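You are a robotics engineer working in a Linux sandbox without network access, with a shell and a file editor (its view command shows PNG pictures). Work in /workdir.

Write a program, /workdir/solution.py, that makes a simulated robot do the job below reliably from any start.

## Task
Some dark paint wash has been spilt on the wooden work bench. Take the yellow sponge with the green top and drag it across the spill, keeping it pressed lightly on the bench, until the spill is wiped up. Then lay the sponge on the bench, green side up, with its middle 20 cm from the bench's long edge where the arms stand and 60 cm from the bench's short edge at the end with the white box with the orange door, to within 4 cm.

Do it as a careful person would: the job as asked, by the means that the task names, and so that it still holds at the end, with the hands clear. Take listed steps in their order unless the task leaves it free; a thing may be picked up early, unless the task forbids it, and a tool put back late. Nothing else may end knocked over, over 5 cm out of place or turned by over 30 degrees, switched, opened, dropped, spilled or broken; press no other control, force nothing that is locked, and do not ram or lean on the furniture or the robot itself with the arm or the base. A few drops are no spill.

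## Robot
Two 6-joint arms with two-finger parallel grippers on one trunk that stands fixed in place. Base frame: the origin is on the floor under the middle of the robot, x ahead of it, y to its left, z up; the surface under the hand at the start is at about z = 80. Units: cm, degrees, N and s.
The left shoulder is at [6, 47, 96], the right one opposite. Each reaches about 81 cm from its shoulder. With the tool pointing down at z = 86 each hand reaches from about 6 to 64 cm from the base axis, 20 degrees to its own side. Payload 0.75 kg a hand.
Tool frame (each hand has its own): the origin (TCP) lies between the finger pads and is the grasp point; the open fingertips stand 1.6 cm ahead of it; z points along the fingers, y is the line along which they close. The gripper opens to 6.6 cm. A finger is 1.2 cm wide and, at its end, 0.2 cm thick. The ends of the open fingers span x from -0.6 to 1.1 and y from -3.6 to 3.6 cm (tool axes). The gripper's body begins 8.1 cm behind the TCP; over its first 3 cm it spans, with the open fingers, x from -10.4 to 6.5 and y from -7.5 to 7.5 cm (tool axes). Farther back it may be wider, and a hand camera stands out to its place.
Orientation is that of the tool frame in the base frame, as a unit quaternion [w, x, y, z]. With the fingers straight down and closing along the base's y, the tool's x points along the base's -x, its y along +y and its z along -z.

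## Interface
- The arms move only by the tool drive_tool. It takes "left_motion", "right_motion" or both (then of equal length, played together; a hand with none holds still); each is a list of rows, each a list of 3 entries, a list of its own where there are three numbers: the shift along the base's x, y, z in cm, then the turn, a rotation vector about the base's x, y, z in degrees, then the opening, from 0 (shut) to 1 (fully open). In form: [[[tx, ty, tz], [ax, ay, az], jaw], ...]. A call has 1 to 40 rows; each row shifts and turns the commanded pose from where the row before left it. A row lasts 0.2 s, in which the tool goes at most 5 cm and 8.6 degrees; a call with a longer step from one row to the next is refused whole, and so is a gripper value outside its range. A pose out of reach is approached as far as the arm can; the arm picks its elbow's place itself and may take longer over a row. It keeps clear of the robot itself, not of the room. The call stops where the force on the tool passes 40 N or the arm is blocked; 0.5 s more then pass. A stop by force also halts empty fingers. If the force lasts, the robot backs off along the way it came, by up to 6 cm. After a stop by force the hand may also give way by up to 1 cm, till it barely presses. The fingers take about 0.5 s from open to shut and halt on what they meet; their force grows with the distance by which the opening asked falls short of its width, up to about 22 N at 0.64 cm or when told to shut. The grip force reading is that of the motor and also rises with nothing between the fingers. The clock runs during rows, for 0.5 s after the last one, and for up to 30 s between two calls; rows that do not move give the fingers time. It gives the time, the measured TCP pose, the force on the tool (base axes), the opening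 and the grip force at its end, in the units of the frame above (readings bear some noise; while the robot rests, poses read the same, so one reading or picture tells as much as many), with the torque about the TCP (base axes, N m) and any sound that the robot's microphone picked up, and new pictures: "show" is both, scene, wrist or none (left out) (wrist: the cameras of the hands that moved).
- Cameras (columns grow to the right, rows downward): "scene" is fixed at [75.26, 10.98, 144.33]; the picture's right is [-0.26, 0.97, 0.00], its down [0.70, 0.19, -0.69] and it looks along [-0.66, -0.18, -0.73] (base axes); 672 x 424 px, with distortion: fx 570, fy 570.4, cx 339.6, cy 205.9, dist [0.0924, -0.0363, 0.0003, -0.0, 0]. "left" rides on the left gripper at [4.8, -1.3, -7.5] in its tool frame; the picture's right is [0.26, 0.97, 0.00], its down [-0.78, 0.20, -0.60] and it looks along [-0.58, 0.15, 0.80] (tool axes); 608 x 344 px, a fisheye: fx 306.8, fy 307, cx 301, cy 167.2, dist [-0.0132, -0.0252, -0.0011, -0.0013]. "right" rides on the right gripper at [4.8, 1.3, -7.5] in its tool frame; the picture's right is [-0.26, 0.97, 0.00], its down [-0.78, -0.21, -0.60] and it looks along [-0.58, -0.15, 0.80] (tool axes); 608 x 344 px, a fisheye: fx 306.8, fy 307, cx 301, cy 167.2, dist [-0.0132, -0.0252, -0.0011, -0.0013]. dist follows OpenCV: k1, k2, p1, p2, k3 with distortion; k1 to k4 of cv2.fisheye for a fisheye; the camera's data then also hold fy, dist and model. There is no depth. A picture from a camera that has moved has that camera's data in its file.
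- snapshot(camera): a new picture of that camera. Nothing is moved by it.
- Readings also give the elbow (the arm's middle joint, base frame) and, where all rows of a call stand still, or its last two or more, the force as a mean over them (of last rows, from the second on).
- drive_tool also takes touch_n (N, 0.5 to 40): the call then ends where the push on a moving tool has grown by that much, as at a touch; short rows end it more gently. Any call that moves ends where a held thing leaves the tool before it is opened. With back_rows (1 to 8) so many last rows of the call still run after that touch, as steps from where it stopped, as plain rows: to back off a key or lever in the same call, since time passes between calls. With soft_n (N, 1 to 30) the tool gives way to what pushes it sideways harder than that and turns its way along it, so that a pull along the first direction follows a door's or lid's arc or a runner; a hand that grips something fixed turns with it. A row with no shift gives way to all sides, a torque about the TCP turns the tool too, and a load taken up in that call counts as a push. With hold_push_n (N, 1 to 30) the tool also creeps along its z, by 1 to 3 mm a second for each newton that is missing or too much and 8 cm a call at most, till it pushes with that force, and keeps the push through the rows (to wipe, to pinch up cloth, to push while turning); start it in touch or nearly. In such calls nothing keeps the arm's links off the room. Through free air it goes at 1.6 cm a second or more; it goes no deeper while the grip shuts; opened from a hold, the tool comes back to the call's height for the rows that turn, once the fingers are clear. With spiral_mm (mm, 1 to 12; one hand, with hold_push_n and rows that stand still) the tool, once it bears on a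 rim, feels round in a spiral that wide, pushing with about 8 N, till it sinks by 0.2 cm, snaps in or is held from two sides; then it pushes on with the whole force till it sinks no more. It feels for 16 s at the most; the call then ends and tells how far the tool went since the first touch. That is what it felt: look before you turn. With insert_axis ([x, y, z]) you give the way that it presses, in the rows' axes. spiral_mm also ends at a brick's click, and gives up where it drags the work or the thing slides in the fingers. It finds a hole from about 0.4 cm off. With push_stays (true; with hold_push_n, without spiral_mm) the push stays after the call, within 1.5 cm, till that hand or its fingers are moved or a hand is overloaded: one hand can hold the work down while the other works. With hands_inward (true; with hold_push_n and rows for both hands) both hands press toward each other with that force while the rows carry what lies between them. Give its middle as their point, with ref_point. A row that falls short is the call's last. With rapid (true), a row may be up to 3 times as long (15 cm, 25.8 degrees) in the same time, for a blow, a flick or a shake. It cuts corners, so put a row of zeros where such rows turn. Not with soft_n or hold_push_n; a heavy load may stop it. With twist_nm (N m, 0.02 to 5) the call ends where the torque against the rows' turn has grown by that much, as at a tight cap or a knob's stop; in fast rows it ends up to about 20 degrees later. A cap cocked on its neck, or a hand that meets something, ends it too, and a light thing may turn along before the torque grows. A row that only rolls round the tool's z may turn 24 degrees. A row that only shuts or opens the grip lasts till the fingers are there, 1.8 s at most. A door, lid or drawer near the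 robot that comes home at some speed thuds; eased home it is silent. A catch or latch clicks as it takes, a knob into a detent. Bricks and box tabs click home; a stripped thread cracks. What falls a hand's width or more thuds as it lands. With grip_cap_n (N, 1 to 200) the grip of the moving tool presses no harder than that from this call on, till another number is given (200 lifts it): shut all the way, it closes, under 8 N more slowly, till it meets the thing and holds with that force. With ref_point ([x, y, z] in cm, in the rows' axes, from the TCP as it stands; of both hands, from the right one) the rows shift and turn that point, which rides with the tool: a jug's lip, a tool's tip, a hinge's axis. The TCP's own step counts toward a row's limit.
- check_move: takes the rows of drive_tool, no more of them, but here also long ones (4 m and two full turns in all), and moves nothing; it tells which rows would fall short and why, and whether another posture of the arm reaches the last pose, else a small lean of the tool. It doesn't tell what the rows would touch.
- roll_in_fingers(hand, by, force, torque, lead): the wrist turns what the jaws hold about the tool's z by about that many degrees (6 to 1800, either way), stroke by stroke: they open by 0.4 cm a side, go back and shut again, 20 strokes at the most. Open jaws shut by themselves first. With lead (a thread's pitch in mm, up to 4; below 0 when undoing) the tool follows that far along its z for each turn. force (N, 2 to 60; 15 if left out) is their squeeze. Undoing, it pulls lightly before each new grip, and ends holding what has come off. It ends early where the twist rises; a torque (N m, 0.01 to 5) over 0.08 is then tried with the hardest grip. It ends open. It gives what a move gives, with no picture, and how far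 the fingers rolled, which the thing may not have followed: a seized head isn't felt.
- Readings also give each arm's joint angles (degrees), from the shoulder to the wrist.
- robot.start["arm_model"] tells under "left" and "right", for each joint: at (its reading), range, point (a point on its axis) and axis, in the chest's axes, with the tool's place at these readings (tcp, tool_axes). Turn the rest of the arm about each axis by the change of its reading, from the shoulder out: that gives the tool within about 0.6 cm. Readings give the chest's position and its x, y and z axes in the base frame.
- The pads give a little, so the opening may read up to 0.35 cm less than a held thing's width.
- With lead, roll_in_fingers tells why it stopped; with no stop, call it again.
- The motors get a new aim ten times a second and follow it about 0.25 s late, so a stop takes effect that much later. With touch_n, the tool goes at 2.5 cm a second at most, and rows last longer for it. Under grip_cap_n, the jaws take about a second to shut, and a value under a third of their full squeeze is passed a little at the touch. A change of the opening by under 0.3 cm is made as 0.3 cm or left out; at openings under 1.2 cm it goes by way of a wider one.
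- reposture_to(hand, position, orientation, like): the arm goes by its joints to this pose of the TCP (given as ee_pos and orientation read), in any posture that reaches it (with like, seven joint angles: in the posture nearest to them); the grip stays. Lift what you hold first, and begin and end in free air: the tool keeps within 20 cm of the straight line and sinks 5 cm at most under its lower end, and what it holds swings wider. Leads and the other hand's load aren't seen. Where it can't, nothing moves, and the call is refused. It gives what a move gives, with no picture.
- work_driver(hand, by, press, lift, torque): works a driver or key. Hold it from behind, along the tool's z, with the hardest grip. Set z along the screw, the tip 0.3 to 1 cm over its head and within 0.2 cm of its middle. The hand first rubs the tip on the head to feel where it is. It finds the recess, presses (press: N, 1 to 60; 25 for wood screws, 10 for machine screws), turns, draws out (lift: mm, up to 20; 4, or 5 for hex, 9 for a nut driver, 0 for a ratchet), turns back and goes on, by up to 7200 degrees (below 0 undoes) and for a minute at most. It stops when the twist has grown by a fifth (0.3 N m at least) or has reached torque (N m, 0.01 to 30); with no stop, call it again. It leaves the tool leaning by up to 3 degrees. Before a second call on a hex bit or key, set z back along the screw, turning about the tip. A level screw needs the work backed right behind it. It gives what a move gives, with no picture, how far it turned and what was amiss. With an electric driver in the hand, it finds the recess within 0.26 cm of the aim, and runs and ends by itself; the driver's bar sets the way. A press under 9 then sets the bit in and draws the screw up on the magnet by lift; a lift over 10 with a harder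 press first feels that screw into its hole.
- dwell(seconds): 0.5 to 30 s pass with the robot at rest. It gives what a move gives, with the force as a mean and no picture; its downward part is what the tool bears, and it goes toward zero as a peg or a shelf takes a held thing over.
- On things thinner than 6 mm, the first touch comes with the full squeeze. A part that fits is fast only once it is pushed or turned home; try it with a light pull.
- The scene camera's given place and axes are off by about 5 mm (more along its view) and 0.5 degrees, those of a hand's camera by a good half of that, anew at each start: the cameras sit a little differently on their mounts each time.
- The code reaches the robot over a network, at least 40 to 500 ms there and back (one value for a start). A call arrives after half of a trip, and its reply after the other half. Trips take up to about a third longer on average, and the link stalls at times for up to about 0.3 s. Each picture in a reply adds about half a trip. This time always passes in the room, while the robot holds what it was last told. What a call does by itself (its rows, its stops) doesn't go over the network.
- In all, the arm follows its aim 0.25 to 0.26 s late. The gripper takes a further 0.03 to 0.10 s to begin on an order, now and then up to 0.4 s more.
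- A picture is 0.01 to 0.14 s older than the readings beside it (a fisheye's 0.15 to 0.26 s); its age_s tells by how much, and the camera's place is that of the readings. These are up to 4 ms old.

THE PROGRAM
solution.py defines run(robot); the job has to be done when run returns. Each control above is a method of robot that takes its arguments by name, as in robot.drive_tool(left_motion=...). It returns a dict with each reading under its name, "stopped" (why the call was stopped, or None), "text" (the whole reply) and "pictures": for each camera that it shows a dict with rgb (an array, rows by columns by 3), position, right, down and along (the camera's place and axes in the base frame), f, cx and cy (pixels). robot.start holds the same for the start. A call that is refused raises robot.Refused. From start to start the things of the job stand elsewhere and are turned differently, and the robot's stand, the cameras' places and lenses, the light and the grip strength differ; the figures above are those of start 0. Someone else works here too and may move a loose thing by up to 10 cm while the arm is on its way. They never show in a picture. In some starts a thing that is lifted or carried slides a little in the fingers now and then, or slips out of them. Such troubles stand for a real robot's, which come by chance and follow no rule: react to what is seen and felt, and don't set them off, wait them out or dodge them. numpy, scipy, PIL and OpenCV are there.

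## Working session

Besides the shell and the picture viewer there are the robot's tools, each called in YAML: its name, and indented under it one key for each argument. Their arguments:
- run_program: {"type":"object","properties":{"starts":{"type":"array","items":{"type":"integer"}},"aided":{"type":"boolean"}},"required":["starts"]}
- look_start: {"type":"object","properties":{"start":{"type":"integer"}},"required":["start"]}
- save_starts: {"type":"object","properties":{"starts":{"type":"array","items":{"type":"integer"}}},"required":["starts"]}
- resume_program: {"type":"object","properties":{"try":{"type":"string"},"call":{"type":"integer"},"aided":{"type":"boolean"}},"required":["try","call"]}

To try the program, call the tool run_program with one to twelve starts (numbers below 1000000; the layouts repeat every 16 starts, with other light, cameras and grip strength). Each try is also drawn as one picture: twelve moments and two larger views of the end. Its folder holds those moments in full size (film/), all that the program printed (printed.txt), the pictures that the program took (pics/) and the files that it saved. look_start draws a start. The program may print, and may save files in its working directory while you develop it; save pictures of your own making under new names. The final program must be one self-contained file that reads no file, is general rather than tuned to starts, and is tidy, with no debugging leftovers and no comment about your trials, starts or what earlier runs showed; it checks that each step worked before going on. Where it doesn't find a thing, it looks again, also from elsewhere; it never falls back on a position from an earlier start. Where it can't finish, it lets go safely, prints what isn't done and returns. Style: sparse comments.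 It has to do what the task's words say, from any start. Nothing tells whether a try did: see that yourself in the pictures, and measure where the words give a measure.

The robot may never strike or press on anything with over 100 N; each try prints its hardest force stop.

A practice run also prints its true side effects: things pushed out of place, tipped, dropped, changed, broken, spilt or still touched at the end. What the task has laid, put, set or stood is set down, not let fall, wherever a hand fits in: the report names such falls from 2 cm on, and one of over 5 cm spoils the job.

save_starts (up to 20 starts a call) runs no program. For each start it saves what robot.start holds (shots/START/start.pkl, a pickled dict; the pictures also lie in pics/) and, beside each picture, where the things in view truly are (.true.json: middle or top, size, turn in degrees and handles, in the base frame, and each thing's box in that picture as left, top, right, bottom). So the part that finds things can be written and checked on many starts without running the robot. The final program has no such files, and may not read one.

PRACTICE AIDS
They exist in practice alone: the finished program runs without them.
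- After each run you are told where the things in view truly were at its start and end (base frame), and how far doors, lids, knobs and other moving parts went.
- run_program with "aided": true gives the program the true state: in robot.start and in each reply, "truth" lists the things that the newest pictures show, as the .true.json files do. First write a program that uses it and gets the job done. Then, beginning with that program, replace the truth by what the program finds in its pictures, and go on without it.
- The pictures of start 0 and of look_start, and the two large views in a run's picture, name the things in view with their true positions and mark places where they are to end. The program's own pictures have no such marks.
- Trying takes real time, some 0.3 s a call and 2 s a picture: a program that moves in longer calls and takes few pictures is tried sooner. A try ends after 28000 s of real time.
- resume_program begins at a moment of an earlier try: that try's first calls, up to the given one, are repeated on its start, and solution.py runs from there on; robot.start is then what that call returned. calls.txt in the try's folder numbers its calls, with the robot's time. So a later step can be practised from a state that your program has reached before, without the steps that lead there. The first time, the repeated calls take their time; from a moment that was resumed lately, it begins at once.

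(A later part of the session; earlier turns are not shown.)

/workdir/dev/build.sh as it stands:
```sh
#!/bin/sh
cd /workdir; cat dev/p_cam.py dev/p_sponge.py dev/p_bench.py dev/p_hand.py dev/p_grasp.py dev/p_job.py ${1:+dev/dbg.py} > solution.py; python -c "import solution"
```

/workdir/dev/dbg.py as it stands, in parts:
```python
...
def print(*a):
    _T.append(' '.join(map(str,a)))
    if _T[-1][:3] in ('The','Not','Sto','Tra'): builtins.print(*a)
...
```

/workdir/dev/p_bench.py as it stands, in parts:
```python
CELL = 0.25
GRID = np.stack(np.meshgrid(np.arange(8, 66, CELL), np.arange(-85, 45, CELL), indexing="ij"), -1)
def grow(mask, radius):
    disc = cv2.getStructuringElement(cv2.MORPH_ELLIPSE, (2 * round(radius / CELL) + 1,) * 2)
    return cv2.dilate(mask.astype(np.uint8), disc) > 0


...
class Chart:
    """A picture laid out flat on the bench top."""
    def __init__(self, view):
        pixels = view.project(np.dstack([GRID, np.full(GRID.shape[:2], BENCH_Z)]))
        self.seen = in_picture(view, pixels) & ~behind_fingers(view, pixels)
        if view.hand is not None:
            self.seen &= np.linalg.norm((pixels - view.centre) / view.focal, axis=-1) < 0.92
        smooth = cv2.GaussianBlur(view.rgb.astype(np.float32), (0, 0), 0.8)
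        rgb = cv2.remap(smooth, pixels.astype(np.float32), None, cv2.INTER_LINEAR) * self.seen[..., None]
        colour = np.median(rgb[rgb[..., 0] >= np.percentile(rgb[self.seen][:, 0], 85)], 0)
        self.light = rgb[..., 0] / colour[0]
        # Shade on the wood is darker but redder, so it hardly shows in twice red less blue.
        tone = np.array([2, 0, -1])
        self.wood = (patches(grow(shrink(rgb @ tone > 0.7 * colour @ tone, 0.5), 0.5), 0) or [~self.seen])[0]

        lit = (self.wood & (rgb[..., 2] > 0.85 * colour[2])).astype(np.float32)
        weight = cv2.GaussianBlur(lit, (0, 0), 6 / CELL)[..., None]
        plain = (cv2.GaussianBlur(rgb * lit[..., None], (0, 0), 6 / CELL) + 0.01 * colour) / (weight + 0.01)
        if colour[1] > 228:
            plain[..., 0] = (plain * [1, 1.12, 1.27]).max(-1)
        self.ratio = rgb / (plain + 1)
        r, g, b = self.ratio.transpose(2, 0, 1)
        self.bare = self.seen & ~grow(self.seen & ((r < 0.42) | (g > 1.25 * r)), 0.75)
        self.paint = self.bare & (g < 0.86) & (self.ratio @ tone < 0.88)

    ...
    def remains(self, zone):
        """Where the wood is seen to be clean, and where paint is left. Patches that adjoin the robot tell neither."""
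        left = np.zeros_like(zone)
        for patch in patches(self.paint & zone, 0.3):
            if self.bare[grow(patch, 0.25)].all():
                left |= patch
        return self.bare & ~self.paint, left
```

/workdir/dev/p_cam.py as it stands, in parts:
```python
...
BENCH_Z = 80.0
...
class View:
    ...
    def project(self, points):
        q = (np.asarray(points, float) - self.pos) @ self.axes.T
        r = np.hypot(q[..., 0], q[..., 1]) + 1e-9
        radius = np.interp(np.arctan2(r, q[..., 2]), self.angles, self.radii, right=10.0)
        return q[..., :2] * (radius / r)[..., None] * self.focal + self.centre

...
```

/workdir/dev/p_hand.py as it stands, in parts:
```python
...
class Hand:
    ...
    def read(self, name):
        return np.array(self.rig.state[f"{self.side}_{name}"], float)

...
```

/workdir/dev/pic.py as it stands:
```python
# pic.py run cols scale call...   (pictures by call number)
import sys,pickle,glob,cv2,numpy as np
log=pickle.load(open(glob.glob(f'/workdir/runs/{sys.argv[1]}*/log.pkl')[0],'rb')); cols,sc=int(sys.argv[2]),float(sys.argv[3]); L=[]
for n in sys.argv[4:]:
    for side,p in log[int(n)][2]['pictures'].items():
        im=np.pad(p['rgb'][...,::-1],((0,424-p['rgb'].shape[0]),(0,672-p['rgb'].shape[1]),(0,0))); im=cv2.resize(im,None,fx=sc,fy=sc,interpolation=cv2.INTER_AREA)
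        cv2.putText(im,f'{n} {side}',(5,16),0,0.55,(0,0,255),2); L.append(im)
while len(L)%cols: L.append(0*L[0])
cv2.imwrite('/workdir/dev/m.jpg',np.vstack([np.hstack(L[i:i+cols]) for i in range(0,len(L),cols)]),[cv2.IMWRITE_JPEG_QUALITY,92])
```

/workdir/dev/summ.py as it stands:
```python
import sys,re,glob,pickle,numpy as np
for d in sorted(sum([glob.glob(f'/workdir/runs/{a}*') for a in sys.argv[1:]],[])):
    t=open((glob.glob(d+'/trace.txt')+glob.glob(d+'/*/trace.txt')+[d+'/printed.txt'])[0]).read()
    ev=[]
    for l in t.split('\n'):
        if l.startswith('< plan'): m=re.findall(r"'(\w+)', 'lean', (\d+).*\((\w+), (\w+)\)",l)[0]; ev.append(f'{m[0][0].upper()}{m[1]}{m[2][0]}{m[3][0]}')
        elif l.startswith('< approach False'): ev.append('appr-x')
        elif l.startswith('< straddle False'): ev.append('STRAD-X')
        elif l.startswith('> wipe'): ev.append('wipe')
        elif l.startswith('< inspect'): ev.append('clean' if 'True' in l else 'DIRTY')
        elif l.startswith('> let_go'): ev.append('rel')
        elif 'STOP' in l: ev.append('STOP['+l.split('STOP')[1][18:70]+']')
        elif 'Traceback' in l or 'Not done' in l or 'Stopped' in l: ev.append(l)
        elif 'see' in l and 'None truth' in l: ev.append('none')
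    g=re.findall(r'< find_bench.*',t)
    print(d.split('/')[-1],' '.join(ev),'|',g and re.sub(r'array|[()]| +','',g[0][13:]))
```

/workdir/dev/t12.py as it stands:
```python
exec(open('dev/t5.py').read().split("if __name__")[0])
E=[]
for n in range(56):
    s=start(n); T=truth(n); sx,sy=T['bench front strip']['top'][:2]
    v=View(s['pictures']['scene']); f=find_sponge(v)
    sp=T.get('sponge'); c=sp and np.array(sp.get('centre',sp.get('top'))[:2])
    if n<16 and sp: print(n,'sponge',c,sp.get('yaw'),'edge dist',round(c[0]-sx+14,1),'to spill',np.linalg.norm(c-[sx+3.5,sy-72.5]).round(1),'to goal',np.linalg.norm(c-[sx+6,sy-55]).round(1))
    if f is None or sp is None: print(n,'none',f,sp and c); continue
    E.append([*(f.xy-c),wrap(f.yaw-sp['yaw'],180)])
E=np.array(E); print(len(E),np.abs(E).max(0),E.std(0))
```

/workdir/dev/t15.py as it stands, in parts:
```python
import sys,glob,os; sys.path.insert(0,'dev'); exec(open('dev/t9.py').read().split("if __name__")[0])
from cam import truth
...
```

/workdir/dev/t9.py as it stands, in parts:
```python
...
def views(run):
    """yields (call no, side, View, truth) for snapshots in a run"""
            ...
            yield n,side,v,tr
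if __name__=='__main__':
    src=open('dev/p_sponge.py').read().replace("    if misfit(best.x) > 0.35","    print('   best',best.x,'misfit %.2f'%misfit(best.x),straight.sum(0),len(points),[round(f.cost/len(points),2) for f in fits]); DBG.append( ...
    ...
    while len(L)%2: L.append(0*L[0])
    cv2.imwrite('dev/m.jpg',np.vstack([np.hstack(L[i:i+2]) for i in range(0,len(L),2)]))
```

```bash
cd /workdir; python dev/summ.py 015; grep -n -A6 "> inspect" runs/015_start27/trace.txt | cut -c1-170; grep -n -A16 "> wipe" runs/015_start27/trace.txt | cut -c1-150 | head -40
```

```text
015_start24 L30TT wipe clean rel | [25.77,-44.88],[46.3,14.94]
015_start25 L30TT wipe STOP[(left hand): the force on the tool passed its limit ] rel R30TT wipe clean rel | [21.25,-50.87],[41.25,9.13]
015_start26 R30TT wipe clean rel | [22.56,-54.98],[42.71,4.97]
015_start27 L30TT wipe DIRTY rel L30TT wipe DIRTY rel L30TT appr-x L30TT wipe DIRTY rel L30TT STRAD-X rel R30TT wipe clean rel | [20.1,-50.95],[40.05,9.06]
015_start28 L30TT appr-x L30TT wipe clean rel | [22.26,-54.24],[42.41,5.71]
015_start29 L30TT appr-x L30TT wipe clean rel | [19.65,-50.7],[39.62,9.32]
015_start30 L30TT wipe clean rel | [21.71,-50.54],[41.36,9.58]
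015_start31 L30TT wipe clean rel | [20.5,-51.61],[40.2,8.49]
015_start32 R30TT none STRAD-X rel R30TT none STRAD-X rel R20TT wipe clean rel | [20.5,-54.14],[40.69,5.8]
015_start33 L25TT wipe clean rel | [20.86,-44.62],[41.27,15.24]
015_start34 L25TT wipe clean rel | [21.52,-43.78],[40.77,16.47]
015_start35 L30TT wipe clean rel | [20.5,-50.75],[40.86,9.13]
82:> inspect at #61
83-    #63 87s r  d [ 2.91 25.77 -1.09] p [ 31.95 -12.36  98.82] [50.7 -0.1  0.2] F [-8.4, -11.7, -4.4] g 6.6 0.0 
84-    #65 90s r  d [ -2.95 -25.64   1.18] p [ 29.   -37.18  99.94] [ 0.9 -0.3 -0.2] F [11.0, 4.0, 2.1] g 6.6 0.1 
85-< inspect (np.False_, np.float64(56.4375))
86-    #66 92s l  d [-9.35 -7.87 -0.62] p [29.17  3.67 84.21] [-62.   30.4  -2.6] F [-6.1, 12.9, 1.6] g 2.97 31.2 
87-> release at #66
88-    #67 95s lP d [0. 0. 0.] p [29.24  3.32 82.96] [-62.1  30.9  -2.7] F [-1.0, 3.0, 11.6] g 2.97 30.7 
--
165:> inspect at #125
166-    #127 179s r  d [ 3.   25.39 -1.1 ] p [ 31.97 -12.62  98.95] [50.5 -0.1  0.2] F [-8.0, -12.1, -4.9] g 6.6 0.1 
167-    #129 182s r  d [ -2.97 -25.38   1.05] p [ 29.07 -37.01 100.04] [ 1.  -0.  -0.2] F [9.7, 5.3, 1.3] g 6.6 0.0 
168-< inspect (np.False_, np.float64(56.4375))
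169-    #130 184s l  d [-9.3  -7.82 -0.62] p [28.68  4.01 84.25] [-61.9  30.2  -3.9] F [-8.0, 12.0, 2.3] g 3.0 30.3 
170-> release at #130
171-    #131 187s lP d [0. 0. 0.] p [28.78  3.59 83.11] [-62.1  31.   -3.9] F [-0.9, 3.4, 9.5] g 3.0 30.2 
--
268:> inspect at #201
269-    #203 283s r  d [ 2.94 25.23 -1.22] p [ 31.8  -12.67  98.74] [50.2 -0.2  0.4] F [-8.9, -12.4, -4.6] g 6.6 0.0 
270-    #205 286s r  d [ -2.8  -25.33   1.26] p [ 29.3  -37.56  99.92] [ 1.3 -0.2 -0.3] F [10.5, 4.9, 1.6] g 6.6 0.0 
271-< inspect (np.False_, np.float64(56.4375))
272-    #206 288s l  d [-9.36 -7.87 -0.3 ] p [29.03  3.85 84.12] [-61.7  29.7  -4.3] F [-7.0, 12.3, 2.3] g 3.0 30.1 
273-> release at #206
274-    #207 291s lP d [0. 0. 0.] p [29.13  3.45 82.92] [-62.   30.1  -4.3] F [-1.7, 3.2, 9.7] g 3.0 31.0 
--
390:> inspect at #290
391-    #292 410s l  d [  1.82 -36.2   -2.87] p [31.29  1.71 98.73] [-58.5  -0.3  -0.3] F [-11.3, 20.5, -7.6] g 6.6 0.1 
392-    #294 413s l  d [-2.29 36.29  1.27] p [ 29.16  37.33 100.47] [-0.8  0.3  0.2] F [10.2, -4.7, 0.8] g 6.6 0.0 
393-< inspect (True, np.float64(56.4375))
394-    #295 415s r  d [ 0.61 11.97  0.  ] p [ 38.81 -13.83  85.02] [33.9 32.4 -1.8] F [-6.7, -9.6, 3.1] g 3.0 30.3 
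395-    #296 418s r  d [ 1.1  22.66 -0.77] p [40.1   8.97 83.86] [58.5 30.5 -1.6] F [-12.0, -20.2, 1.7] g 3.0 30.2 
396-> release at #296
54:> wipe at #35
55-    #36 42s l  d [0.   0.   1.47] p [28.89 13.11 83.19] [-3.3 27.4 -0.1] F [0.9, 1.7, -9.4] g 2.97 30.5 
56-    #37 43s l  d [0.   0.   1.35] p [28.83 13.07 84.42] [-3.3 27.4 -0. ] F [0.5, 0.3, -9.2] g 2.97 31.3 
57-    #38 44s l  d [ 0.   0.  -0.8] p [28.98 12.87 84.62] [-3.3 27.8 -0.7] F [1.4, -4.2, 0.3] g 2.97 31.2 
58-    #39 46s l  d [ 0.59 -7.69  0.  ] p [29.6   5.25 84.8 ] [-3.2 28.1 -1.6] F [-3.6, 14.6, 1.3] g 2.97 30.9 
59-    #40 48s l  d [  1.06 -14.34  -0.26] p [30.48 -9.21 84.34] [-59.2  29.6  -3.1] F [-8.1, 17.9, 1.3] g 2.97 31.1 
60-    #41 51s lP d [0. 0. 0.] p [30.63 -9.64 83.43] [-59.3  30.3  -3.4] F [1.2, -2.4, 7.9] g 2.97 30.8 
61-    #42 54s lP d [0. 0. 0.] p [30.64 -9.64 83.43] [-59.2  30.4  -3.3] F [1.1, -2.1, 8.1] g 2.97 31.1 
62-    #43 56s lP d [11.53  7.44  0.  ] p [41.46 -2.72 83.38] [-59.8  30.6  -3.7] F [-12.0, 9.9, 4.8] g 3.0 31.7 
63-    #44 58s lP d [0.71 0.52 0.  ] p [42.   -2.32 83.4 ] [-59.9  30.6  -3.7] F [-13.2, 10.7, 5.0] g 3.0 31.9 
64-    #45 59s lP d [ 2.11 -3.12  0.  ] p [44.86 -4.73 83.36] [-59.5  30.6  -3.3] F [-15.1, 20.0, 7.3] g 2.97 31.4 
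65-    #46 60s lP d [-0.75 -0.71  0.  ] p [44.88 -4.93 83.39] [-59.   30.5  -3.1] F [-11.3, 20.2, 8.0] g 3.0 31.8 
66-    #47 63s lP d [-12.28  -7.4    0.  ] p [ 32.6  -12.54  83.22] [-59.1  30.3  -3. ] F [-7.7, 22.9, 4.4] g 3.0 31.3 
67-    #48 64s lP d [-1.94  3.45  0.  ] p [30.56 -9.75 83.16] [-59.1  30.9  -3.2] F [10.2, -20.0, 5.7] g 2.97 31.1 
68-    #49 67s lP d [11.61  7.55  0.  ] p [40.63 -2.69 83.15] [-60.2  30.8  -3.5] F [-8.3, 2.5, 5.6] g 3.0 32.0 
69-    #50 68s lP d [1.54 0.49 0.  ] p [42.39 -1.9  83.14] [-60.   30.8  -3.5] F [-14.8, 12.0, 7.4] g 3.0 31.6 
70-    #51 69s lP d [ 1.72 -3.54  0.  ] p [44.98 -4.65 83.12] [-59.3  30.6  -3.4] F [-13.6, 19.0, 7.4] g 2.97 30.6 
--
136:> wipe at #98
137-    #99 134s l  d [0.   0.   1.43] p [30.51  4.36 83.67] [-63.6  29.3  -4. ] F [-1.3, -0.2, -6.7] g 3.0 30.4 
138-    #100 136s l  d [0.   0.   1.31] p [30.39  4.5  84.32] [-63.6  28.3  -4.2] F [-1.5, 1.7, -9.7] g 3.0 30.4 
139-    #101 137s l  d [0.   0.   0.66] p [30.38  4.51 85.02] [-63.6  28.3  -4.1] F [-1.7, 1.0, -10.9] g 3.0 30.2 
140-    #102 138s l  d [ 0.   0.  -0.8] p [30.5   4.31 85.17] [-63.6  29.   -4.2] F [4.1, -7.1, -2.0] g 3.0 30.7 
141-    #103 140s l  d [ -0.09 -12.98  -0.19] p [30.71 -8.35 85.57] [-59.1  31.   -3.3] F [-8.5, 18.8, 0.4] g 3.0 30.5 
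142-    #104 141s l  d [-0.3  -0.32 -0.59] p [30.53 -8.76 84.9 ] [-59.1  30.4  -3.4] F [-8.1, 18.2, 0.9] g 3.0 30.9 
143-    #105 144s lP d [0. 0. 0.] p [30.63 -9.2  83.55] [-59.1  31.1  -3.7] F [0.7, 0.5, 10.5] g 3.0 30.6 
144-    #106 146s lP d [0. 0. 0.] p [30.63 -9.22 83.54] [-59.1  31.1  -3.8] F [-2.1, 3.3, 8.4] g 3.0 30.9 
145-    #107 149s lP d [11.29  7.44  0.  ] p [41.1  -2.3  83.51] [-59.7  31.1  -3.9] F [-9.8, 6.8, 5.0] g 3.0 30.5 
146-    #108 150s lP d [0.82 0.52 0.  ] p [41.91 -1.73 83.49] [-59.6  31.1  -4. ] F [-12.2, 9.9, 4.9] g 3.0 31.0 
147-    #109 152s lP d [ 1.95 -3.29  0.  ] p [44.58 -4.37 83.48] [-59.   31.1  -4. ] F [-14.6, 19.2, 7.5] g 3.0 30.5 
148-    #110 152s lP d [-0.72 -0.65  0.  ] p [44.5  -4.66 83.5 ] [-58.6  31.1  -3.5] F [-11.3, 18.8, 7.6] g 3.0 31.1 
149-    #111 155s lP d [-12.15  -7.26   0.  ] p [ 32.28 -12.08  83.3 ] [-58.9  30.8  -3.5] F [-6.7, 22.0, 4.9] g 3.0 31.1 
150-    #112 157s lP d [-1.87  3.41  0.  ] p [30.44 -9.42 83.26] [-59.   31.6  -3.7] F [9.7, -19.7, 5.5] g 3.0 30.3 
151-    #113 159s lP d [11.48  7.64  0.  ] p [40.48 -2.34 83.24] [-59.7  31.5  -4.1] F [-7.2, 0.9, 6.9] g 3.0 30.8 
152-    #114 161s lP d [1.44 0.56 0.  ] p [42.02 -1.48 83.23] [-59.8  31.4  -3.9] F [-15.2, 11.7, 7.7] g 3.0 30.8 
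--
239:> wipe at #174
240-    #175 238s l  d [0.   0.   1.39] p [37.    5.89 83.57] [-63.6  30.1  -4.2] F [-0.7, -1.0, -5.4] g 3.0 30.4 
241-    #176 239s l  d [0.   0.   1.29] p [36.76  6.17 84.01] [-63.4  28.8  -4.6] F [-1.3, -0.2, -9.4] g 3.0 30.8 
242-    #177 240s l  d [0.   0.   0.85] p [36.81  6.14 84.92] [-63.4  28.9  -4.7] F [-1.0, 0.5, -8.2] g 3.0 30.3 
```

```bash
cd /workdir; cat > dev/t16.py <<'EOF'
import sys; exec(open('dev/t9.py').read().split("if __name__")[0])
# t16.py RUN spillcall call...
run=sys.argv[1]; V={n:v for n,side,v,tr in views(run) if n}
zone=(GRID[...,0]>23)&(GRID[...,1]>-45)
spill=Chart(V[int(sys.argv[2])]).spill(zone)[0]; c0=np.round((GRID[spill].mean(0)-GRID[0,0])/CELL).astype(int)
L=[];M=[]
for n in map(int,sys.argv[2:]):
    v=V[n]; c=Chart(v); clean,left=c.remains(grow(spill,3.5))
    px=v.project(np.dstack([GRID,np.full(GRID.shape[:2],BENCH_Z)])).astype(np.float32)
    im=cv2.remap(v.rgb[...,::-1].copy(),px,None,cv2.INTER_LINEAR); raw=im.copy(); im[~c.bare]//=3
    im[c.paint]=(255,128,0); im[left]=(0,0,255); im[spill^ndimage.binary_erosion(spill)]=(255,0,255)
    print(n,'clean',clean[spill].mean(),'left',left.sum()*CELL**2)
    for a,T in ((raw,L),(im,M)):
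        a=cv2.resize(a[c0[0]-45:c0[0]+45,c0[1]-45:c0[1]+45],None,fx=3,fy=3,interpolation=cv2.INTER_NEAREST); cv2.putText(a,f'{n}',(5,16),0,0.5,(0,0,255),1); T.append(a)
cv2.imwrite('dev/m.jpg',np.vstack([np.hstack(L),np.hstack(M)]))
EOF
grep -A1 "> find_spill" runs/015_start27/trace.txt; python dev/t16.py 015_start27 10 62 64 291 293; cp dev/m.jpg dev/m2.jpg; python dev/pic.py 015_start27 2 0.9 62 64
```

```text
> find_spill at #9
    #11 14s r  d [ 1.95 26.22 -1.32] p [ 31.36 -12.18  98.96] [51.1  0.  -0.3] F [-8.4, -12.3, -3.6] g 6.6 0.0 
10 clean 0.0 left 0.0
62 clean 1.0 left 0.0
64 clean 0.0 left 0.0
291 clean 1.0 left 0.0
293 clean 1.0 left 0.0
```

View /workdir/dev/m2.jpg

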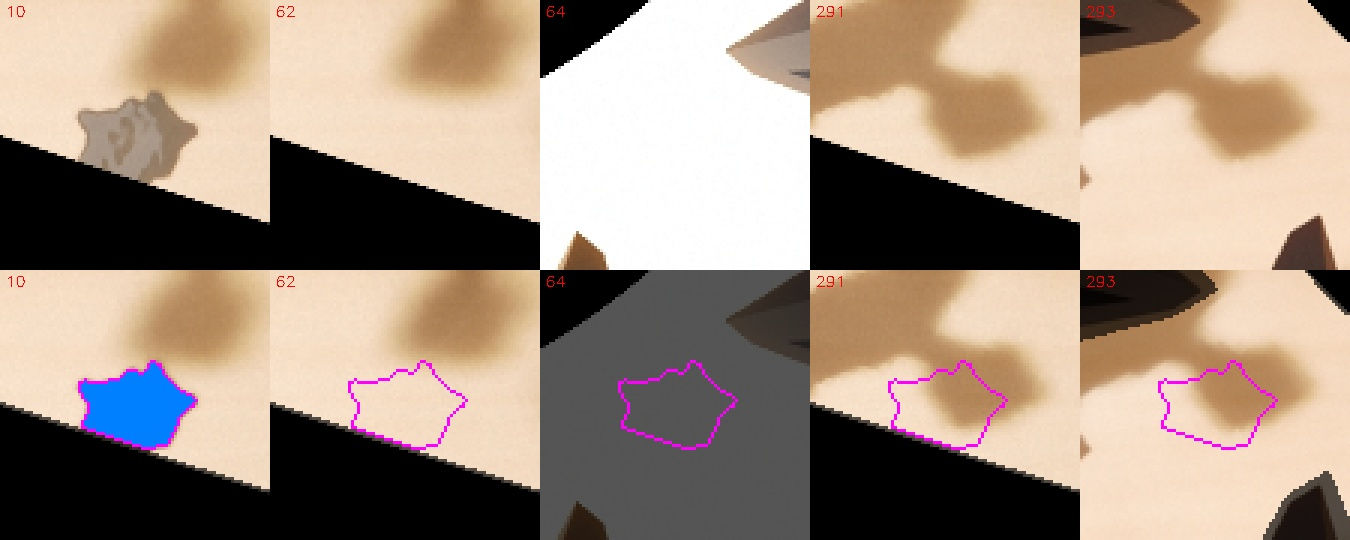

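View /workdir/dev/m.jpg

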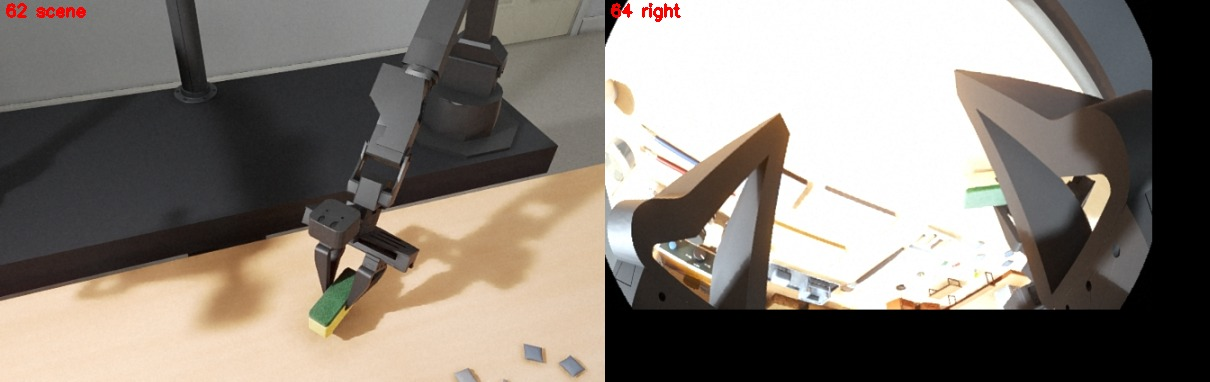

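```bash
cd /workdir; python dev/pic.py 015_start27 3 0.66 0 3 12 128; python - <<'EOF'
import pickle
log=pickle.load(open('/workdir/runs/015_start27/log.pkl','rb'))
for n in (0,3,5,12,64,128,204):
    p=log[n][2]['pictures']['right']; print(n,{k:v for k,v in p.items() if k not in('rgb','position','right','down','along','dist')},p['rgb'].mean(), (p['rgb'][...,2]>250).mean())
EOF
```

```text
0 {'f': 306.8, 'cx': 301.0, 'cy': 167.2, 'fy': 307.0, 'model': 'fisheye', 'age_s': 0.159} 144.55919937015503 0.019951996634026928
3 {'f': 306.8, 'cx': 301.0, 'cy': 167.2, 'fy': 307.0, 'model': 'fisheye', 'age_s': 0.161} 125.55734585373317 0.20438723990208077
5 {'f': 306.8, 'cx': 301.0, 'cy': 167.2, 'fy': 307.0, 'model': 'fisheye', 'age_s': 0.158} 131.43705375356998 0.20181972919216645
12 {'f': 306.8, 'cx': 301.0, 'cy': 167.2, 'fy': 307.0, 'model': 'fisheye', 'age_s': 0.165} 173.73159552223584 0.33994893665850673
64 {'f': 306.8, 'cx': 301.0, 'cy': 167.2, 'fy': 307.0, 'model': 'fisheye', 'age_s': 0.165} 183.42207421715625 0.5066793528151775
128 {'f': 306.8, 'cx': 301.0, 'cy': 167.2, 'fy': 307.0, 'model': 'fisheye', 'age_s': 0.172} 175.2468284628723 0.4024824051407589
204 {'f': 306.8, 'cx': 301.0, 'cy': 167.2, 'fy': 307.0, 'model': 'fisheye', 'age_s': 0.157} 181.52485433241534 0.4983982940636475
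```

View /workdir/dev/m.jpg

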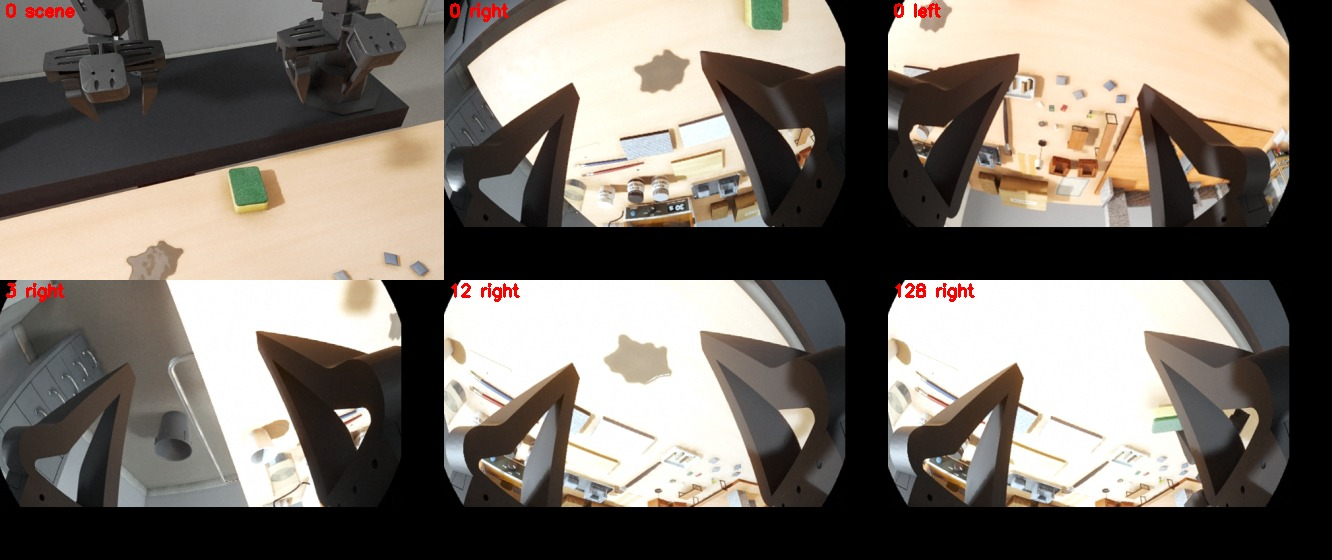

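```bash
cd /workdir; cat > solution.py <<'EOF'
def run(robot):
    for k in range(6):
        p=robot.snapshot(camera="right")["pictures"]["right"]["rgb"]
        print(k,p.mean(),(p[...,2]>250).mean(),p[80:120,280:320].mean((0,1)))
        if k>=2: robot.dwell(seconds=2)
EOF
```

```text
(no output)
```

resume_program:
  try: "015_start27"
  call: 63

```text
start 27: the program ran to its end; ended at 100 s after 10 calls; force stops 0; side effects: sponge is still touched; picture: runs/016_start27/film.png
truly, at the start (base frame, cm): sponge middle [29.4, 13.6, 81.6], turned -8.0 degrees; bench front strip top [35.0, 65.0, 80.0], turned -90.0 degrees; miniature cushion middle [51.0, 22.5, 80.4], turned -86.0 degrees; miniature cushion middle [50.4, 32.4, 80.4], turned -122.0 degrees; miniature log middle [52.9, 16.0, 80.7], turned -90.0 degrees; miniature cushion middle [53.8, 26.6, 80.4], turned -55.0 degrees; miniature log middle [53.8, 14.8, 80.7], turned -90.0 degrees; miniature log middle [53.2, 12.9, 80.7], turned -90.0 degrees; log dish middle [53.5, 13.5, 80.7], turned -90.0 degrees; miniature cushion middle [53.2, 35.8, 80.4], turned -78.0 degrees; miniature potted palm middle [58.0, 30.0, 81.1], turned -70.0 degrees; miniature book middle [58.0, 24.0, 80.2], turned -105.0 degrees; miniature book middle [58.0, 18.6, 80.2], turned -55.0 degrees; miniature book middle [58.6, 21.3, 80.2], turned -80.0 degrees; white brick panel middle [54.5, -1.0, 80.5], turned -88.0 degrees; grey brick panel middle [55.0, -14.5, 80.5], turned -93.0 degrees
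truly, at the end (base frame, cm): sponge middle [38.2, 10.3, 83.7], turned -53.0 degrees; bench front strip top [35.0, 65.0, 80.0], turned -90.0 degrees; miniature log middle [53.2, 12.9, 80.7], turned -90.0 degrees; log dish middle [53.5, 13.5, 80.7], turned -90.0 degrees; miniature log middle [52.9, 16.0, 80.7], turned -90.0 degrees; miniature log middle [54.1, 11.2, 80.7], turned -90.0 degrees; miniature log middle [53.8, 14.8, 80.7], turned -90.0 degrees; miniature cushion middle [51.0, 22.5, 80.4], turned -86.0 degrees; white brick panel middle [54.5, -1.0, 80.5], turned -88.0 degrees; miniature book middle [58.0, 18.6, 80.2], turned -55.0 degrees; miniature cushion middle [53.8, 26.6, 80.4], turned -55.0 degrees; miniature book middle [58.6, 21.3, 80.2], turned -80.0 degrees; miniature book middle [58.0, 24.0, 80.2], turned -105.0 degrees; miniature cushion middle [50.4, 32.4, 80.4], turned -122.0 degrees; miniature fruit bowl middle [63.5, 19.5, 80.4], turned -90.0 degrees; miniature potted palm middle [58.0, 30.0, 81.1], turned -70.0 degrees
0 153.4206876657487 0.013478235924112607 [252.361875 240.960625 222.4575  ]
1 153.98881037076703 0.01390376376988984 [253.3925   242.044375 223.425625]
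2 160.7000235873113 0.01653343023255814 [254.533125 253.86875  235.050625]
3 156.44199593278253 0.014630507955936352 [254.495    246.404375 227.545625]
4 166.75701881884945 0.23719113372093023 [254.4975   254.496875 250.418125]
5 163.64809165901673 0.03078144124847001 [254.41     254.4425   242.853125]
```

```bash
cd /workdir; sed -i 's/(g > 1.25 \* r)/(g > 1.35 * r)/' dev/p_bench.py; python dev/t16.py 015_start27 10 12 62 64 128 204; grep -n -B12 -A3 "hand None" runs/015_start32/trace.txt | cut -c1-170
```

```text
10 clean 0.0 left 0.0
12 clean 0.25132275132275134 left 53.4375
62 clean 1.0 left 0.0
64 clean 1.0 left 0.0
128 clean 1.0 left 0.0
204 clean 1.0 left 0.0
34-> straddle at #20
35-    #21 20s r  d [-0.07  0.2  -1.7 ] p [40.91  3.74 85.72] [41.9 31.6 15.3] F [-4.0, -5.3, 3.6] g 6.6 0.1 
36-  #22 see hand ([39.88, 4.57], 42.0, -0.41, [-1.7, -0.2]) truth ([39.5, 5.1, 81.6], 42.0, 0)
37-  follow True toes [-4.13  2.33] [-0.32  1.28] dyaw 0.4
38-    #23 22s r  d [-0.45 -0.23 -0.47] p [40.53  3.62 85.22] [42.3 31.  15.5] F [4.2, 5.5, 3.9] g 6.6 0.0 
39-  #24 see hand ([39.89, 4.54], 42.0, -0.48, [-1.7, -0.1]) truth ([39.5, 5.1, 81.6], 42.0, 0)
40-  follow True toes [-3.92  2.53] [-0.91  0.73] dyaw -0.0
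41-    #25 23s r  d [-0.59  0.45  0.1 ] p [39.95  3.95 85.15] [42.3 31.  15.5] F [0.3, -1.1, 3.4] g 6.6 0.0 
42-    #26 24s r  d [-0.44  0.6   0.02] p [39.32  4.37 85.1 ] [42.1 30.7 14.3] F [-11.5, -17.7, 1.4] g 6.6 0.0 
43-    #27 26s r  d [-0.12  0.52 -0.24] p [39.23  4.96 84.86] [42.4 31.3 10.4] F [-11.8, -18.6, 1.2] g 6.6 0.0 
44-    #28 27s r  d [-0.33  0.26 -0.31] p [38.96  5.25 84.62] [42.4 31.1  6.3] F [-10.2, -18.8, 1.4] g 6.6 0.0 
45-    #29 28s r  d [-0.28  0.22 -0.4 ] p [38.69  5.45 84.15] [42.  31.   2.5] F [-9.8, -19.3, 1.7] g 6.6 0.0 
46:  #30 see hand None truth ([38.7, 6.2, 81.6], 40.0, 0)
47-  follow False toes [-1.81  4.84] [-1.28 -1.15] dyaw 0.1
48-< straddle False
49-> let_go at #30
--
81-  follow True toes [-4.11  2.34] [-0.08  1.58] dyaw 0.0
82-    #53 52s r  d [-0.44 -0.22 -0.74] p [39.73  4.52 85.24] [42.  31.2 15. ] F [2.0, 1.6, 5.1] g 6.6 0.0 
83-  #54 see hand ([39.1, 5.57], 41.4, -0.5, [-1.7, -0.3]) truth ([38.7, 6.1, 81.6], 41.0, 0)
84-  follow True toes [-4.05  2.43] [-0.88  0.68] dyaw -0.3
85-    #55 53s r  d [-0.59  0.58  0.11] p [38.99  4.85 85.01] [41.6 30.5 15.3] F [-7.6, -13.1, 2.6] g 6.6 0.2 
86-    #56 54s r  d [-0.28  0.74  0.11] p [38.69  5.53 84.95] [41.4 30.5 14.6] F [-10.3, -16.8, 1.4] g 6.6 0.2 
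87-    #57 55s r  d [-0.28  0.4  -0.06] p [38.36  5.87 85.02] [41.8 31.4 10.7] F [-10.1, -19.5, 0.5] g 6.6 0.0 
88-    #58 56s r  d [-0.25  0.39 -0.45] p [38.2   6.27 84.47] [41.9 30.9  6.2] F [-9.6, -18.5, 1.1] g 6.6 0.0 
89-    #59 58s r  d [-0.31  0.24 -0.22] p [37.94  6.49 84.29] [41.2 30.8  2.8] F [-7.8, -16.7, 2.2] g 6.6 0.1 
90-  #60 see hand ([38.21, 6.76], 41.3, -0.33, [-1.1, -1.2]) truth ([38.0, 7.2, 81.6], 41.0, 0)
91-  follow True toes [-3.32  3.34] [-0.99 -0.86] dyaw 0.1
92-    #61 59s r  d [-0.02  0.19 -0.79] p [37.86  6.75 83.49] [41.6 29.9  1.3] F [-9.7, -20.1, 1.3] g 6.6 0.1 
93:  #62 see hand None truth ([37.9, 7.4, 81.6], 41.0, 0)
94-  follow False toes [-3.11  3.55] [-1.71 -1.74] dyaw -0.3
95-< straddle False
96-> let_go at #62
```

```bash
cd /workdir; python dev/t9.py 015_start32 24 30 60 62
```

```text
24 right ([39.5, 5.1, 81.6], 42.0)
   blobs [(65, array([39.84,  3.96]))]
   best [39.89  4.54 42.03 -0.48 -1.67 -0.13] misfit 0.00 [48 22] 89 [np.float64(0.03), np.float64(0.03), np.float64(0.03), np.float64(0.03)]
   <__main__.Sighting object at 0x7f02dfd86900>
30 right ([38.7, 6.2, 81.6], 40.0)
   blobs [(58, array([37.61,  4.57]))]
   best [38.92  5.62 41.12 -0.27 -1.36 -1.74] misfit 0.35 [32 24] 87 [np.float64(0.77), np.float64(0.77), np.float64(0.77), np.float64(0.77)]
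   None
60 right ([38.0, 7.2, 81.6], 41.0)
   blobs [(60, array([37.01,  5.78]))]
   best [38.21  6.76 41.29 -0.33 -1.14 -1.21] misfit 0.31 [32 26] 85 [np.float64(0.6), np.float64(0.6), np.float64(0.6), np.float64(0.6)]
   <__main__.Sighting object at 0x7f02dfdd3750>
62 right ([37.9, 7.4, 81.6], 41.0)
   blobs [(58, array([36.47,  5.73]))]
   best [38.09  6.9  41.5  -0.25 -1.44 -2.41] misfit 0.39 [26 31] 97 [np.float64(2.01), np.float64(1.46), np.float64(0.88), np.float64(0.85)]
   None
```

View /workdir/dev/m.jpg

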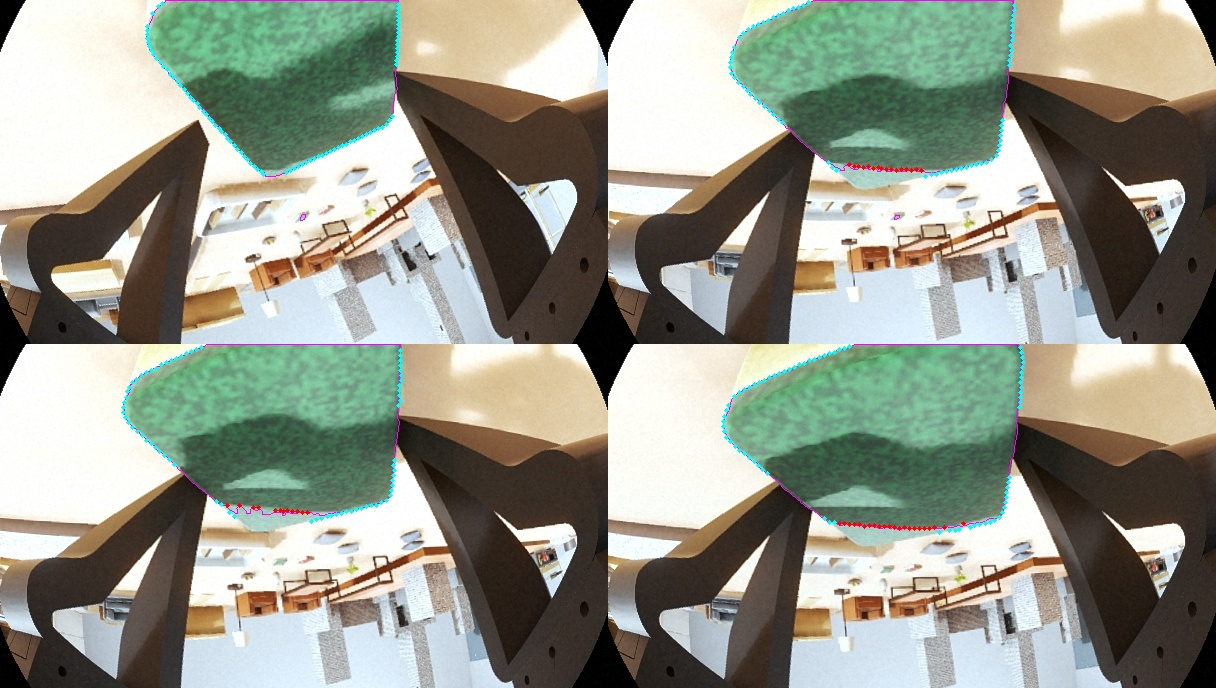

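```bash
cd /workdir; cat dev/t11.py; python - <<'EOF'
import pickle,cv2,numpy as np
log=pickle.load(open('/workdir/runs/015_start32/log.pkl','rb'))
im=cv2.GaussianBlur(log[62][2]['pictures']['right']['rgb'].astype(np.float32),(0,0),1)
for r in range(170,208,3): print(r,[im[r,c].round().astype(int).tolist() for c in (245,260,280,310)])
EOF
```

```text
exec(open('dev/t9.py').read().split("if __name__")[0])
import glob
from multiprocessing import Pool
old={}; exec(open('dev/old_cam.py').read()+open('dev/old_sponge.py').read(),old)
def one(run):
    out=[]
    for n,side,v,tr in views(run):
        if not tr or (v.hand and v.hand[2]<6.4): continue
        if v.hand and np.linalg.norm(v.hand[0][:2]-tr['centre'][:2])>12: continue
        if v.hand is None and tr['centre'][2]>81.8: continue
        r=[f(v,6.0) for f in (old['find_sponge'],find_sponge)]
        d=[None if s is None else np.round([*(s.xy-tr['centre'][:2]),wrap(s.yaw-tr['yaw'],180),s.rise,*s.tilt.as_rotvec(degrees=True)[:2]],2) for s in r]
        flag=(d[0] is None) or (d[1] is None) or (np.abs(d[0]-d[1])/[.15,.15,1,.15,1.5,1.5]).max()>1
        out.append((flag,f'{run} #{n} {side} {d[0]} {d[1]}'))
    return out
runs=[d.split('/')[-1] for a in sys.argv[1:] for d in sorted(glob.glob(f'runs/{a}*'))]
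with Pool(4) as p: R=sum(p.map(one,runs),[])
print(len(R),'views'); print('\n'.join(t for f,t in R if f and 'start8' not in t))
170 [[77, 99, 86], [85, 121, 98], [84, 119, 98], [88, 118, 99]]
173 [[80, 98, 88], [85, 118, 98], [86, 119, 98], [89, 124, 100]]
176 [[86, 113, 96], [84, 114, 97], [84, 110, 93], [93, 121, 103]]
179 [[110, 143, 127], [92, 125, 106], [86, 114, 96], [94, 121, 102]]
182 [[169, 205, 193], [148, 179, 169], [110, 141, 124], [106, 136, 118]]
185 [[169, 202, 193], [167, 201, 192], [167, 201, 190], [163, 193, 183]]
188 [[170, 199, 193], [173, 211, 200], [173, 204, 197], [172, 205, 195]]
191 [[171, 200, 196], [174, 210, 200], [172, 202, 196], [185, 213, 203]]
194 [[175, 203, 198], [177, 214, 204], [175, 208, 199], [239, 245, 236]]
197 [[191, 192, 171], [176, 212, 203], [185, 210, 197], [245, 244, 236]]
200 [[188, 162, 118], [183, 208, 197], [206, 199, 176], [246, 244, 235]]
203 [[197, 170, 127], [190, 176, 143], [214, 200, 174], [245, 243, 233]]
206 [[203, 186, 154], [197, 177, 141], [225, 216, 198], [246, 245, 238]]
```

```bash
cd /workdir; cp dev/p_cam.py dev/old_cam.py; cp dev/p_sponge.py dev/old_sponge.py; python - <<'EOF'
s=open('dev/p_cam.py').read()
a=s.index("    clear = "); b=len(s)
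s=s[:a]+'''    clear = (g - r > 0.09 * g + 3) & (g - b > 0.06 * g + 2)
    shaded = (g - r > 0.02 * g + 0.5) & (g - b > 0.06 * g + 1)
    glaring = (g - r > 0.1 * g + 3) & (g - b > -0.02 * g)
    clear, faint = (ndimage.binary_opening(mask, np.ones((3, 3))) for mask in (clear, shaded | glaring))
    return ndimage.binary_fill_holes(ndimage.binary_dilation(clear, iterations=30, mask=faint))
'''
open('dev/p_cam.py','w').write(s)
EOF
time python dev/t11.py 012 013 015; python dev/t12.py | tail -8
```

```text
579 views
012_start11 #0 left None None
012_start13 #19 left None None
012_start9 #0 left None None
013_start11 #0 left None None
013_start17 #19 left None None
013_start22 #0 left None None
013_start24 #20 left None None
013_start24 #139 left None None
013_start24 #141 left None None
013_start24 #143 left None None
013_start25 #0 left None None
013_start25 #72 scene None None
015_start25 #0 left None None
015_start26 #0 left None None
015_start27 #0 left None None
015_start32 #30 right None [ 0.2  -0.57  1.07 -0.27 -1.04 -1.01]
015_start32 #62 right None [ 0.18 -0.48  0.19 -0.26 -0.98 -1.24]
9 sponge [26.7 18. ] -158.0 edge dist 5.7 to spill 28.1 to goal 16.4
10 sponge [28.7  5.8] 12.0 edge dist 7.7 to spill 20.8 to goal 12.3
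11 sponge [29.4 13.6] -8.0 edge dist 8.4 to spill 23.0 to goal 12.1
12 sponge [41. 13.] -26.0 edge dist 20.0 to spill 20.7 to goal 3.0
13 sponge [36.6 12.4] -44.0 edge dist 15.6 to spill 20.0 to goal 5.0
14 sponge [44.  10.3] -164.0 edge dist 23.0 to spill 18.6 to goal 3.0
15 sponge [34.5 11.6] -10.0 edge dist 13.5 to spill 19.5 to goal 6.7
56 [1.58 1.71 0.82] [0.51 0.47 0.38]
real	0m59.596s
user	1m52.342s
sys	0m4.088s
```

```bash
cd /workdir; grep -n -B22 -A12 "STOP" runs/015_start25/trace.txt | cut -c1-190
```

```text
46-  follow True toes [-3.37  3.29] [-1.86 -1.89] dyaw -0.3
47-< straddle True
48-> shut at #30
49-    #31 28s l  d [0. 0. 0.] p [26.99 16.98 82.93] [26.5 28.2 -0.2] F [-1.9, 5.5, 2.9] g 3.38 18.2 
50-< shut (None, 'ahead -0.09 lean 30.3 rest 82.93')
51-> wipe at #32
52-    #33 29s l  d [0.  0.  1.5] p [26.8  17.46 83.06] [26.7 28.4  1.5] F [1.1, 1.7, -10.5] g 3.29 16.5 
53-    #34 30s l  d [0.   0.   1.37] p [26.85 17.34 84.56] [26.6 28.4  1.4] F [1.3, 1.2, -9.9] g 3.29 16.5 
54-    #35 31s l  d [ 0.   0.  -0.8] p [26.88 17.14 84.56] [26.8 28.2  0.7] F [0.0, -1.2, -0.7] g 3.29 16.4 
55-    #36 33s l  d [ 1.63 -9.08  0.  ] p [28.66  7.93 84.77] [26.7 28.2 -0.4] F [-4.0, 16.1, 0.8] g 3.29 16.9 
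56-    #37 36s l  d [  2.89 -16.73  -0.34] p [31.26 -8.76 84.1 ] [-58.6  29.3  -2.3] F [-9.4, 18.1, 0.3] g 3.29 16.6 
57-    #38 39s lP d [0. 0. 0.] p [31.38 -9.05 83.54] [-58.7  29.9  -2.7] F [-5.0, 8.7, 8.0] g 3.29 16.7 
58-    #39 41s lP d [0. 0. 0.] p [31.42 -9.1  83.52] [-58.7  30.2  -2.6] F [-2.4, 6.2, 8.5] g 3.29 16.5 
59-    #40 44s lP d [0. 0. 0.] p [31.43 -9.17 83.5 ] [-58.8  30.4  -2.8] F [-4.8, 11.1, 9.5] g 3.29 16.6 
60-    #41 46s lP d [0. 0. 0.] p [31.45 -9.21 83.49] [-58.7  30.4  -2.8] F [-3.8, 6.0, 11.5] g 3.29 16.8 
61-    #42 49s lP d [10.88  6.99  0.  ] p [41.74 -2.53 83.11] [-58.9  30.1  -2.9] F [-10.8, 8.1, 4.8] g 3.31 17.2 
62-    #43 50s lP d [ 2.84 -3.39  0.  ] p [44.98 -5.51 83.07] [-58.8  30.2  -2.7] F [-15.4, 18.3, 7.6] g 3.29 16.8 
63-    #44 52s lP d [-11.18  -6.99   0.  ] p [ 34.72 -12.1   82.88] [-58.1  30.1  -2.6] F [-9.2, 23.6, 5.0] g 3.29 16.7 
64-    #45 53s lP d [-0.92 -0.4   0.  ] p [ 34.03 -12.49  82.86] [-58.   30.1  -2.5] F [-7.5, 23.1, 5.5] g 3.31 17.1 
65-    #46 54s lP d [-2.48  3.69  0.  ] p [31.53 -9.37 82.67] [-57.9  30.5  -2.7] F [12.1, -19.7, 5.5] g 3.31 16.6 
66-    #47 57s lP d [10.8   7.15  0.  ] p [40.39 -3.   82.32] [-59.2  30.3  -3.3] F [-3.8, -4.8, 5.4] g 3.37 18.0 
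67-    #48 58s lP d [1.94 0.78 0.  ] p [42.08 -2.25 82.28] [-59.4  30.2  -3.2] F [-19.3, 14.9, 8.5] g 3.29 16.1 
68:    #49 59s lP d [ 2.5  -3.67  0.  ] p [44.72 -3.74 82.39] [-59.   30.3  -2.6] F [15.7, -19.4, 1.9] g 3.29 17.2 STOP stopped in row 3 (left hand): the force on the tool passed its limit a
69-> release at #49
70-    #50 62s lP d [0. 0. 0.] p [44.72 -3.75 82.36] [-59.1  31.   -2.7] F [3.4, -2.4, 8.1] g 3.29 16.8 
71-> let_go at #50
72-    #51 62s l  d [0. 0. 1.] p [44.71 -3.71 82.37] [-58.6  30.9  -3. ] F [1.4, -0.9, -2.2] g 3.28 16.6 
73-    #52 64s l  d [0. 0. 0.] p [44.98 -3.4  82.39] [-58.3  30.6  -2.8] F [7.8, -5.6, -0.2] g 6.53 0.0 
74-    #53 66s l  d [0.  0.  1.5] p [44.57 -3.15 82.37] [-58.2  29.   -3. ] F [1.4, -0.1, -6.7] g 6.55 0.0 
75-    #54 67s l  d [0.   0.   1.52] p [44.24 -3.16 83.18] [-58.6  28.1  -3.1] F [0.7, -0.3, -8.7] g 6.57 0.0 
76-    #55 68s l  d [0.   0.   0.71] p [44.23 -3.19 83.82] [-58.9  28.1  -3.1] F [-0.9, 0.3, -8.9] g 6.57 0.1 
77-  #56 see hand ([44.56, -3.76], 122.5, -0.57, [2.7, -2.0]) truth ([44.4, -4.0, 81.6], 120.0, 0)
78-    #57 69s l  d [0.   0.   1.47] p [44.3  -3.24 85.2 ] [-58.9  28.   -3.1] F [0.2, 1.0, -9.6] g 6.57 0.0 
79-  #58 see hand ([44.55, -3.74], 122.4, -0.65, [2.6, -2.3]) truth ([44.4, -4.0, 81.6], 120.0, 0)
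80-    #59 72s l  d [0.  0.  7.1] p [44.64 -3.6  92.26] [-58.8  28.1  -3.1] F [0.9, 0.5, -9.0] g 6.57 0.1 
```

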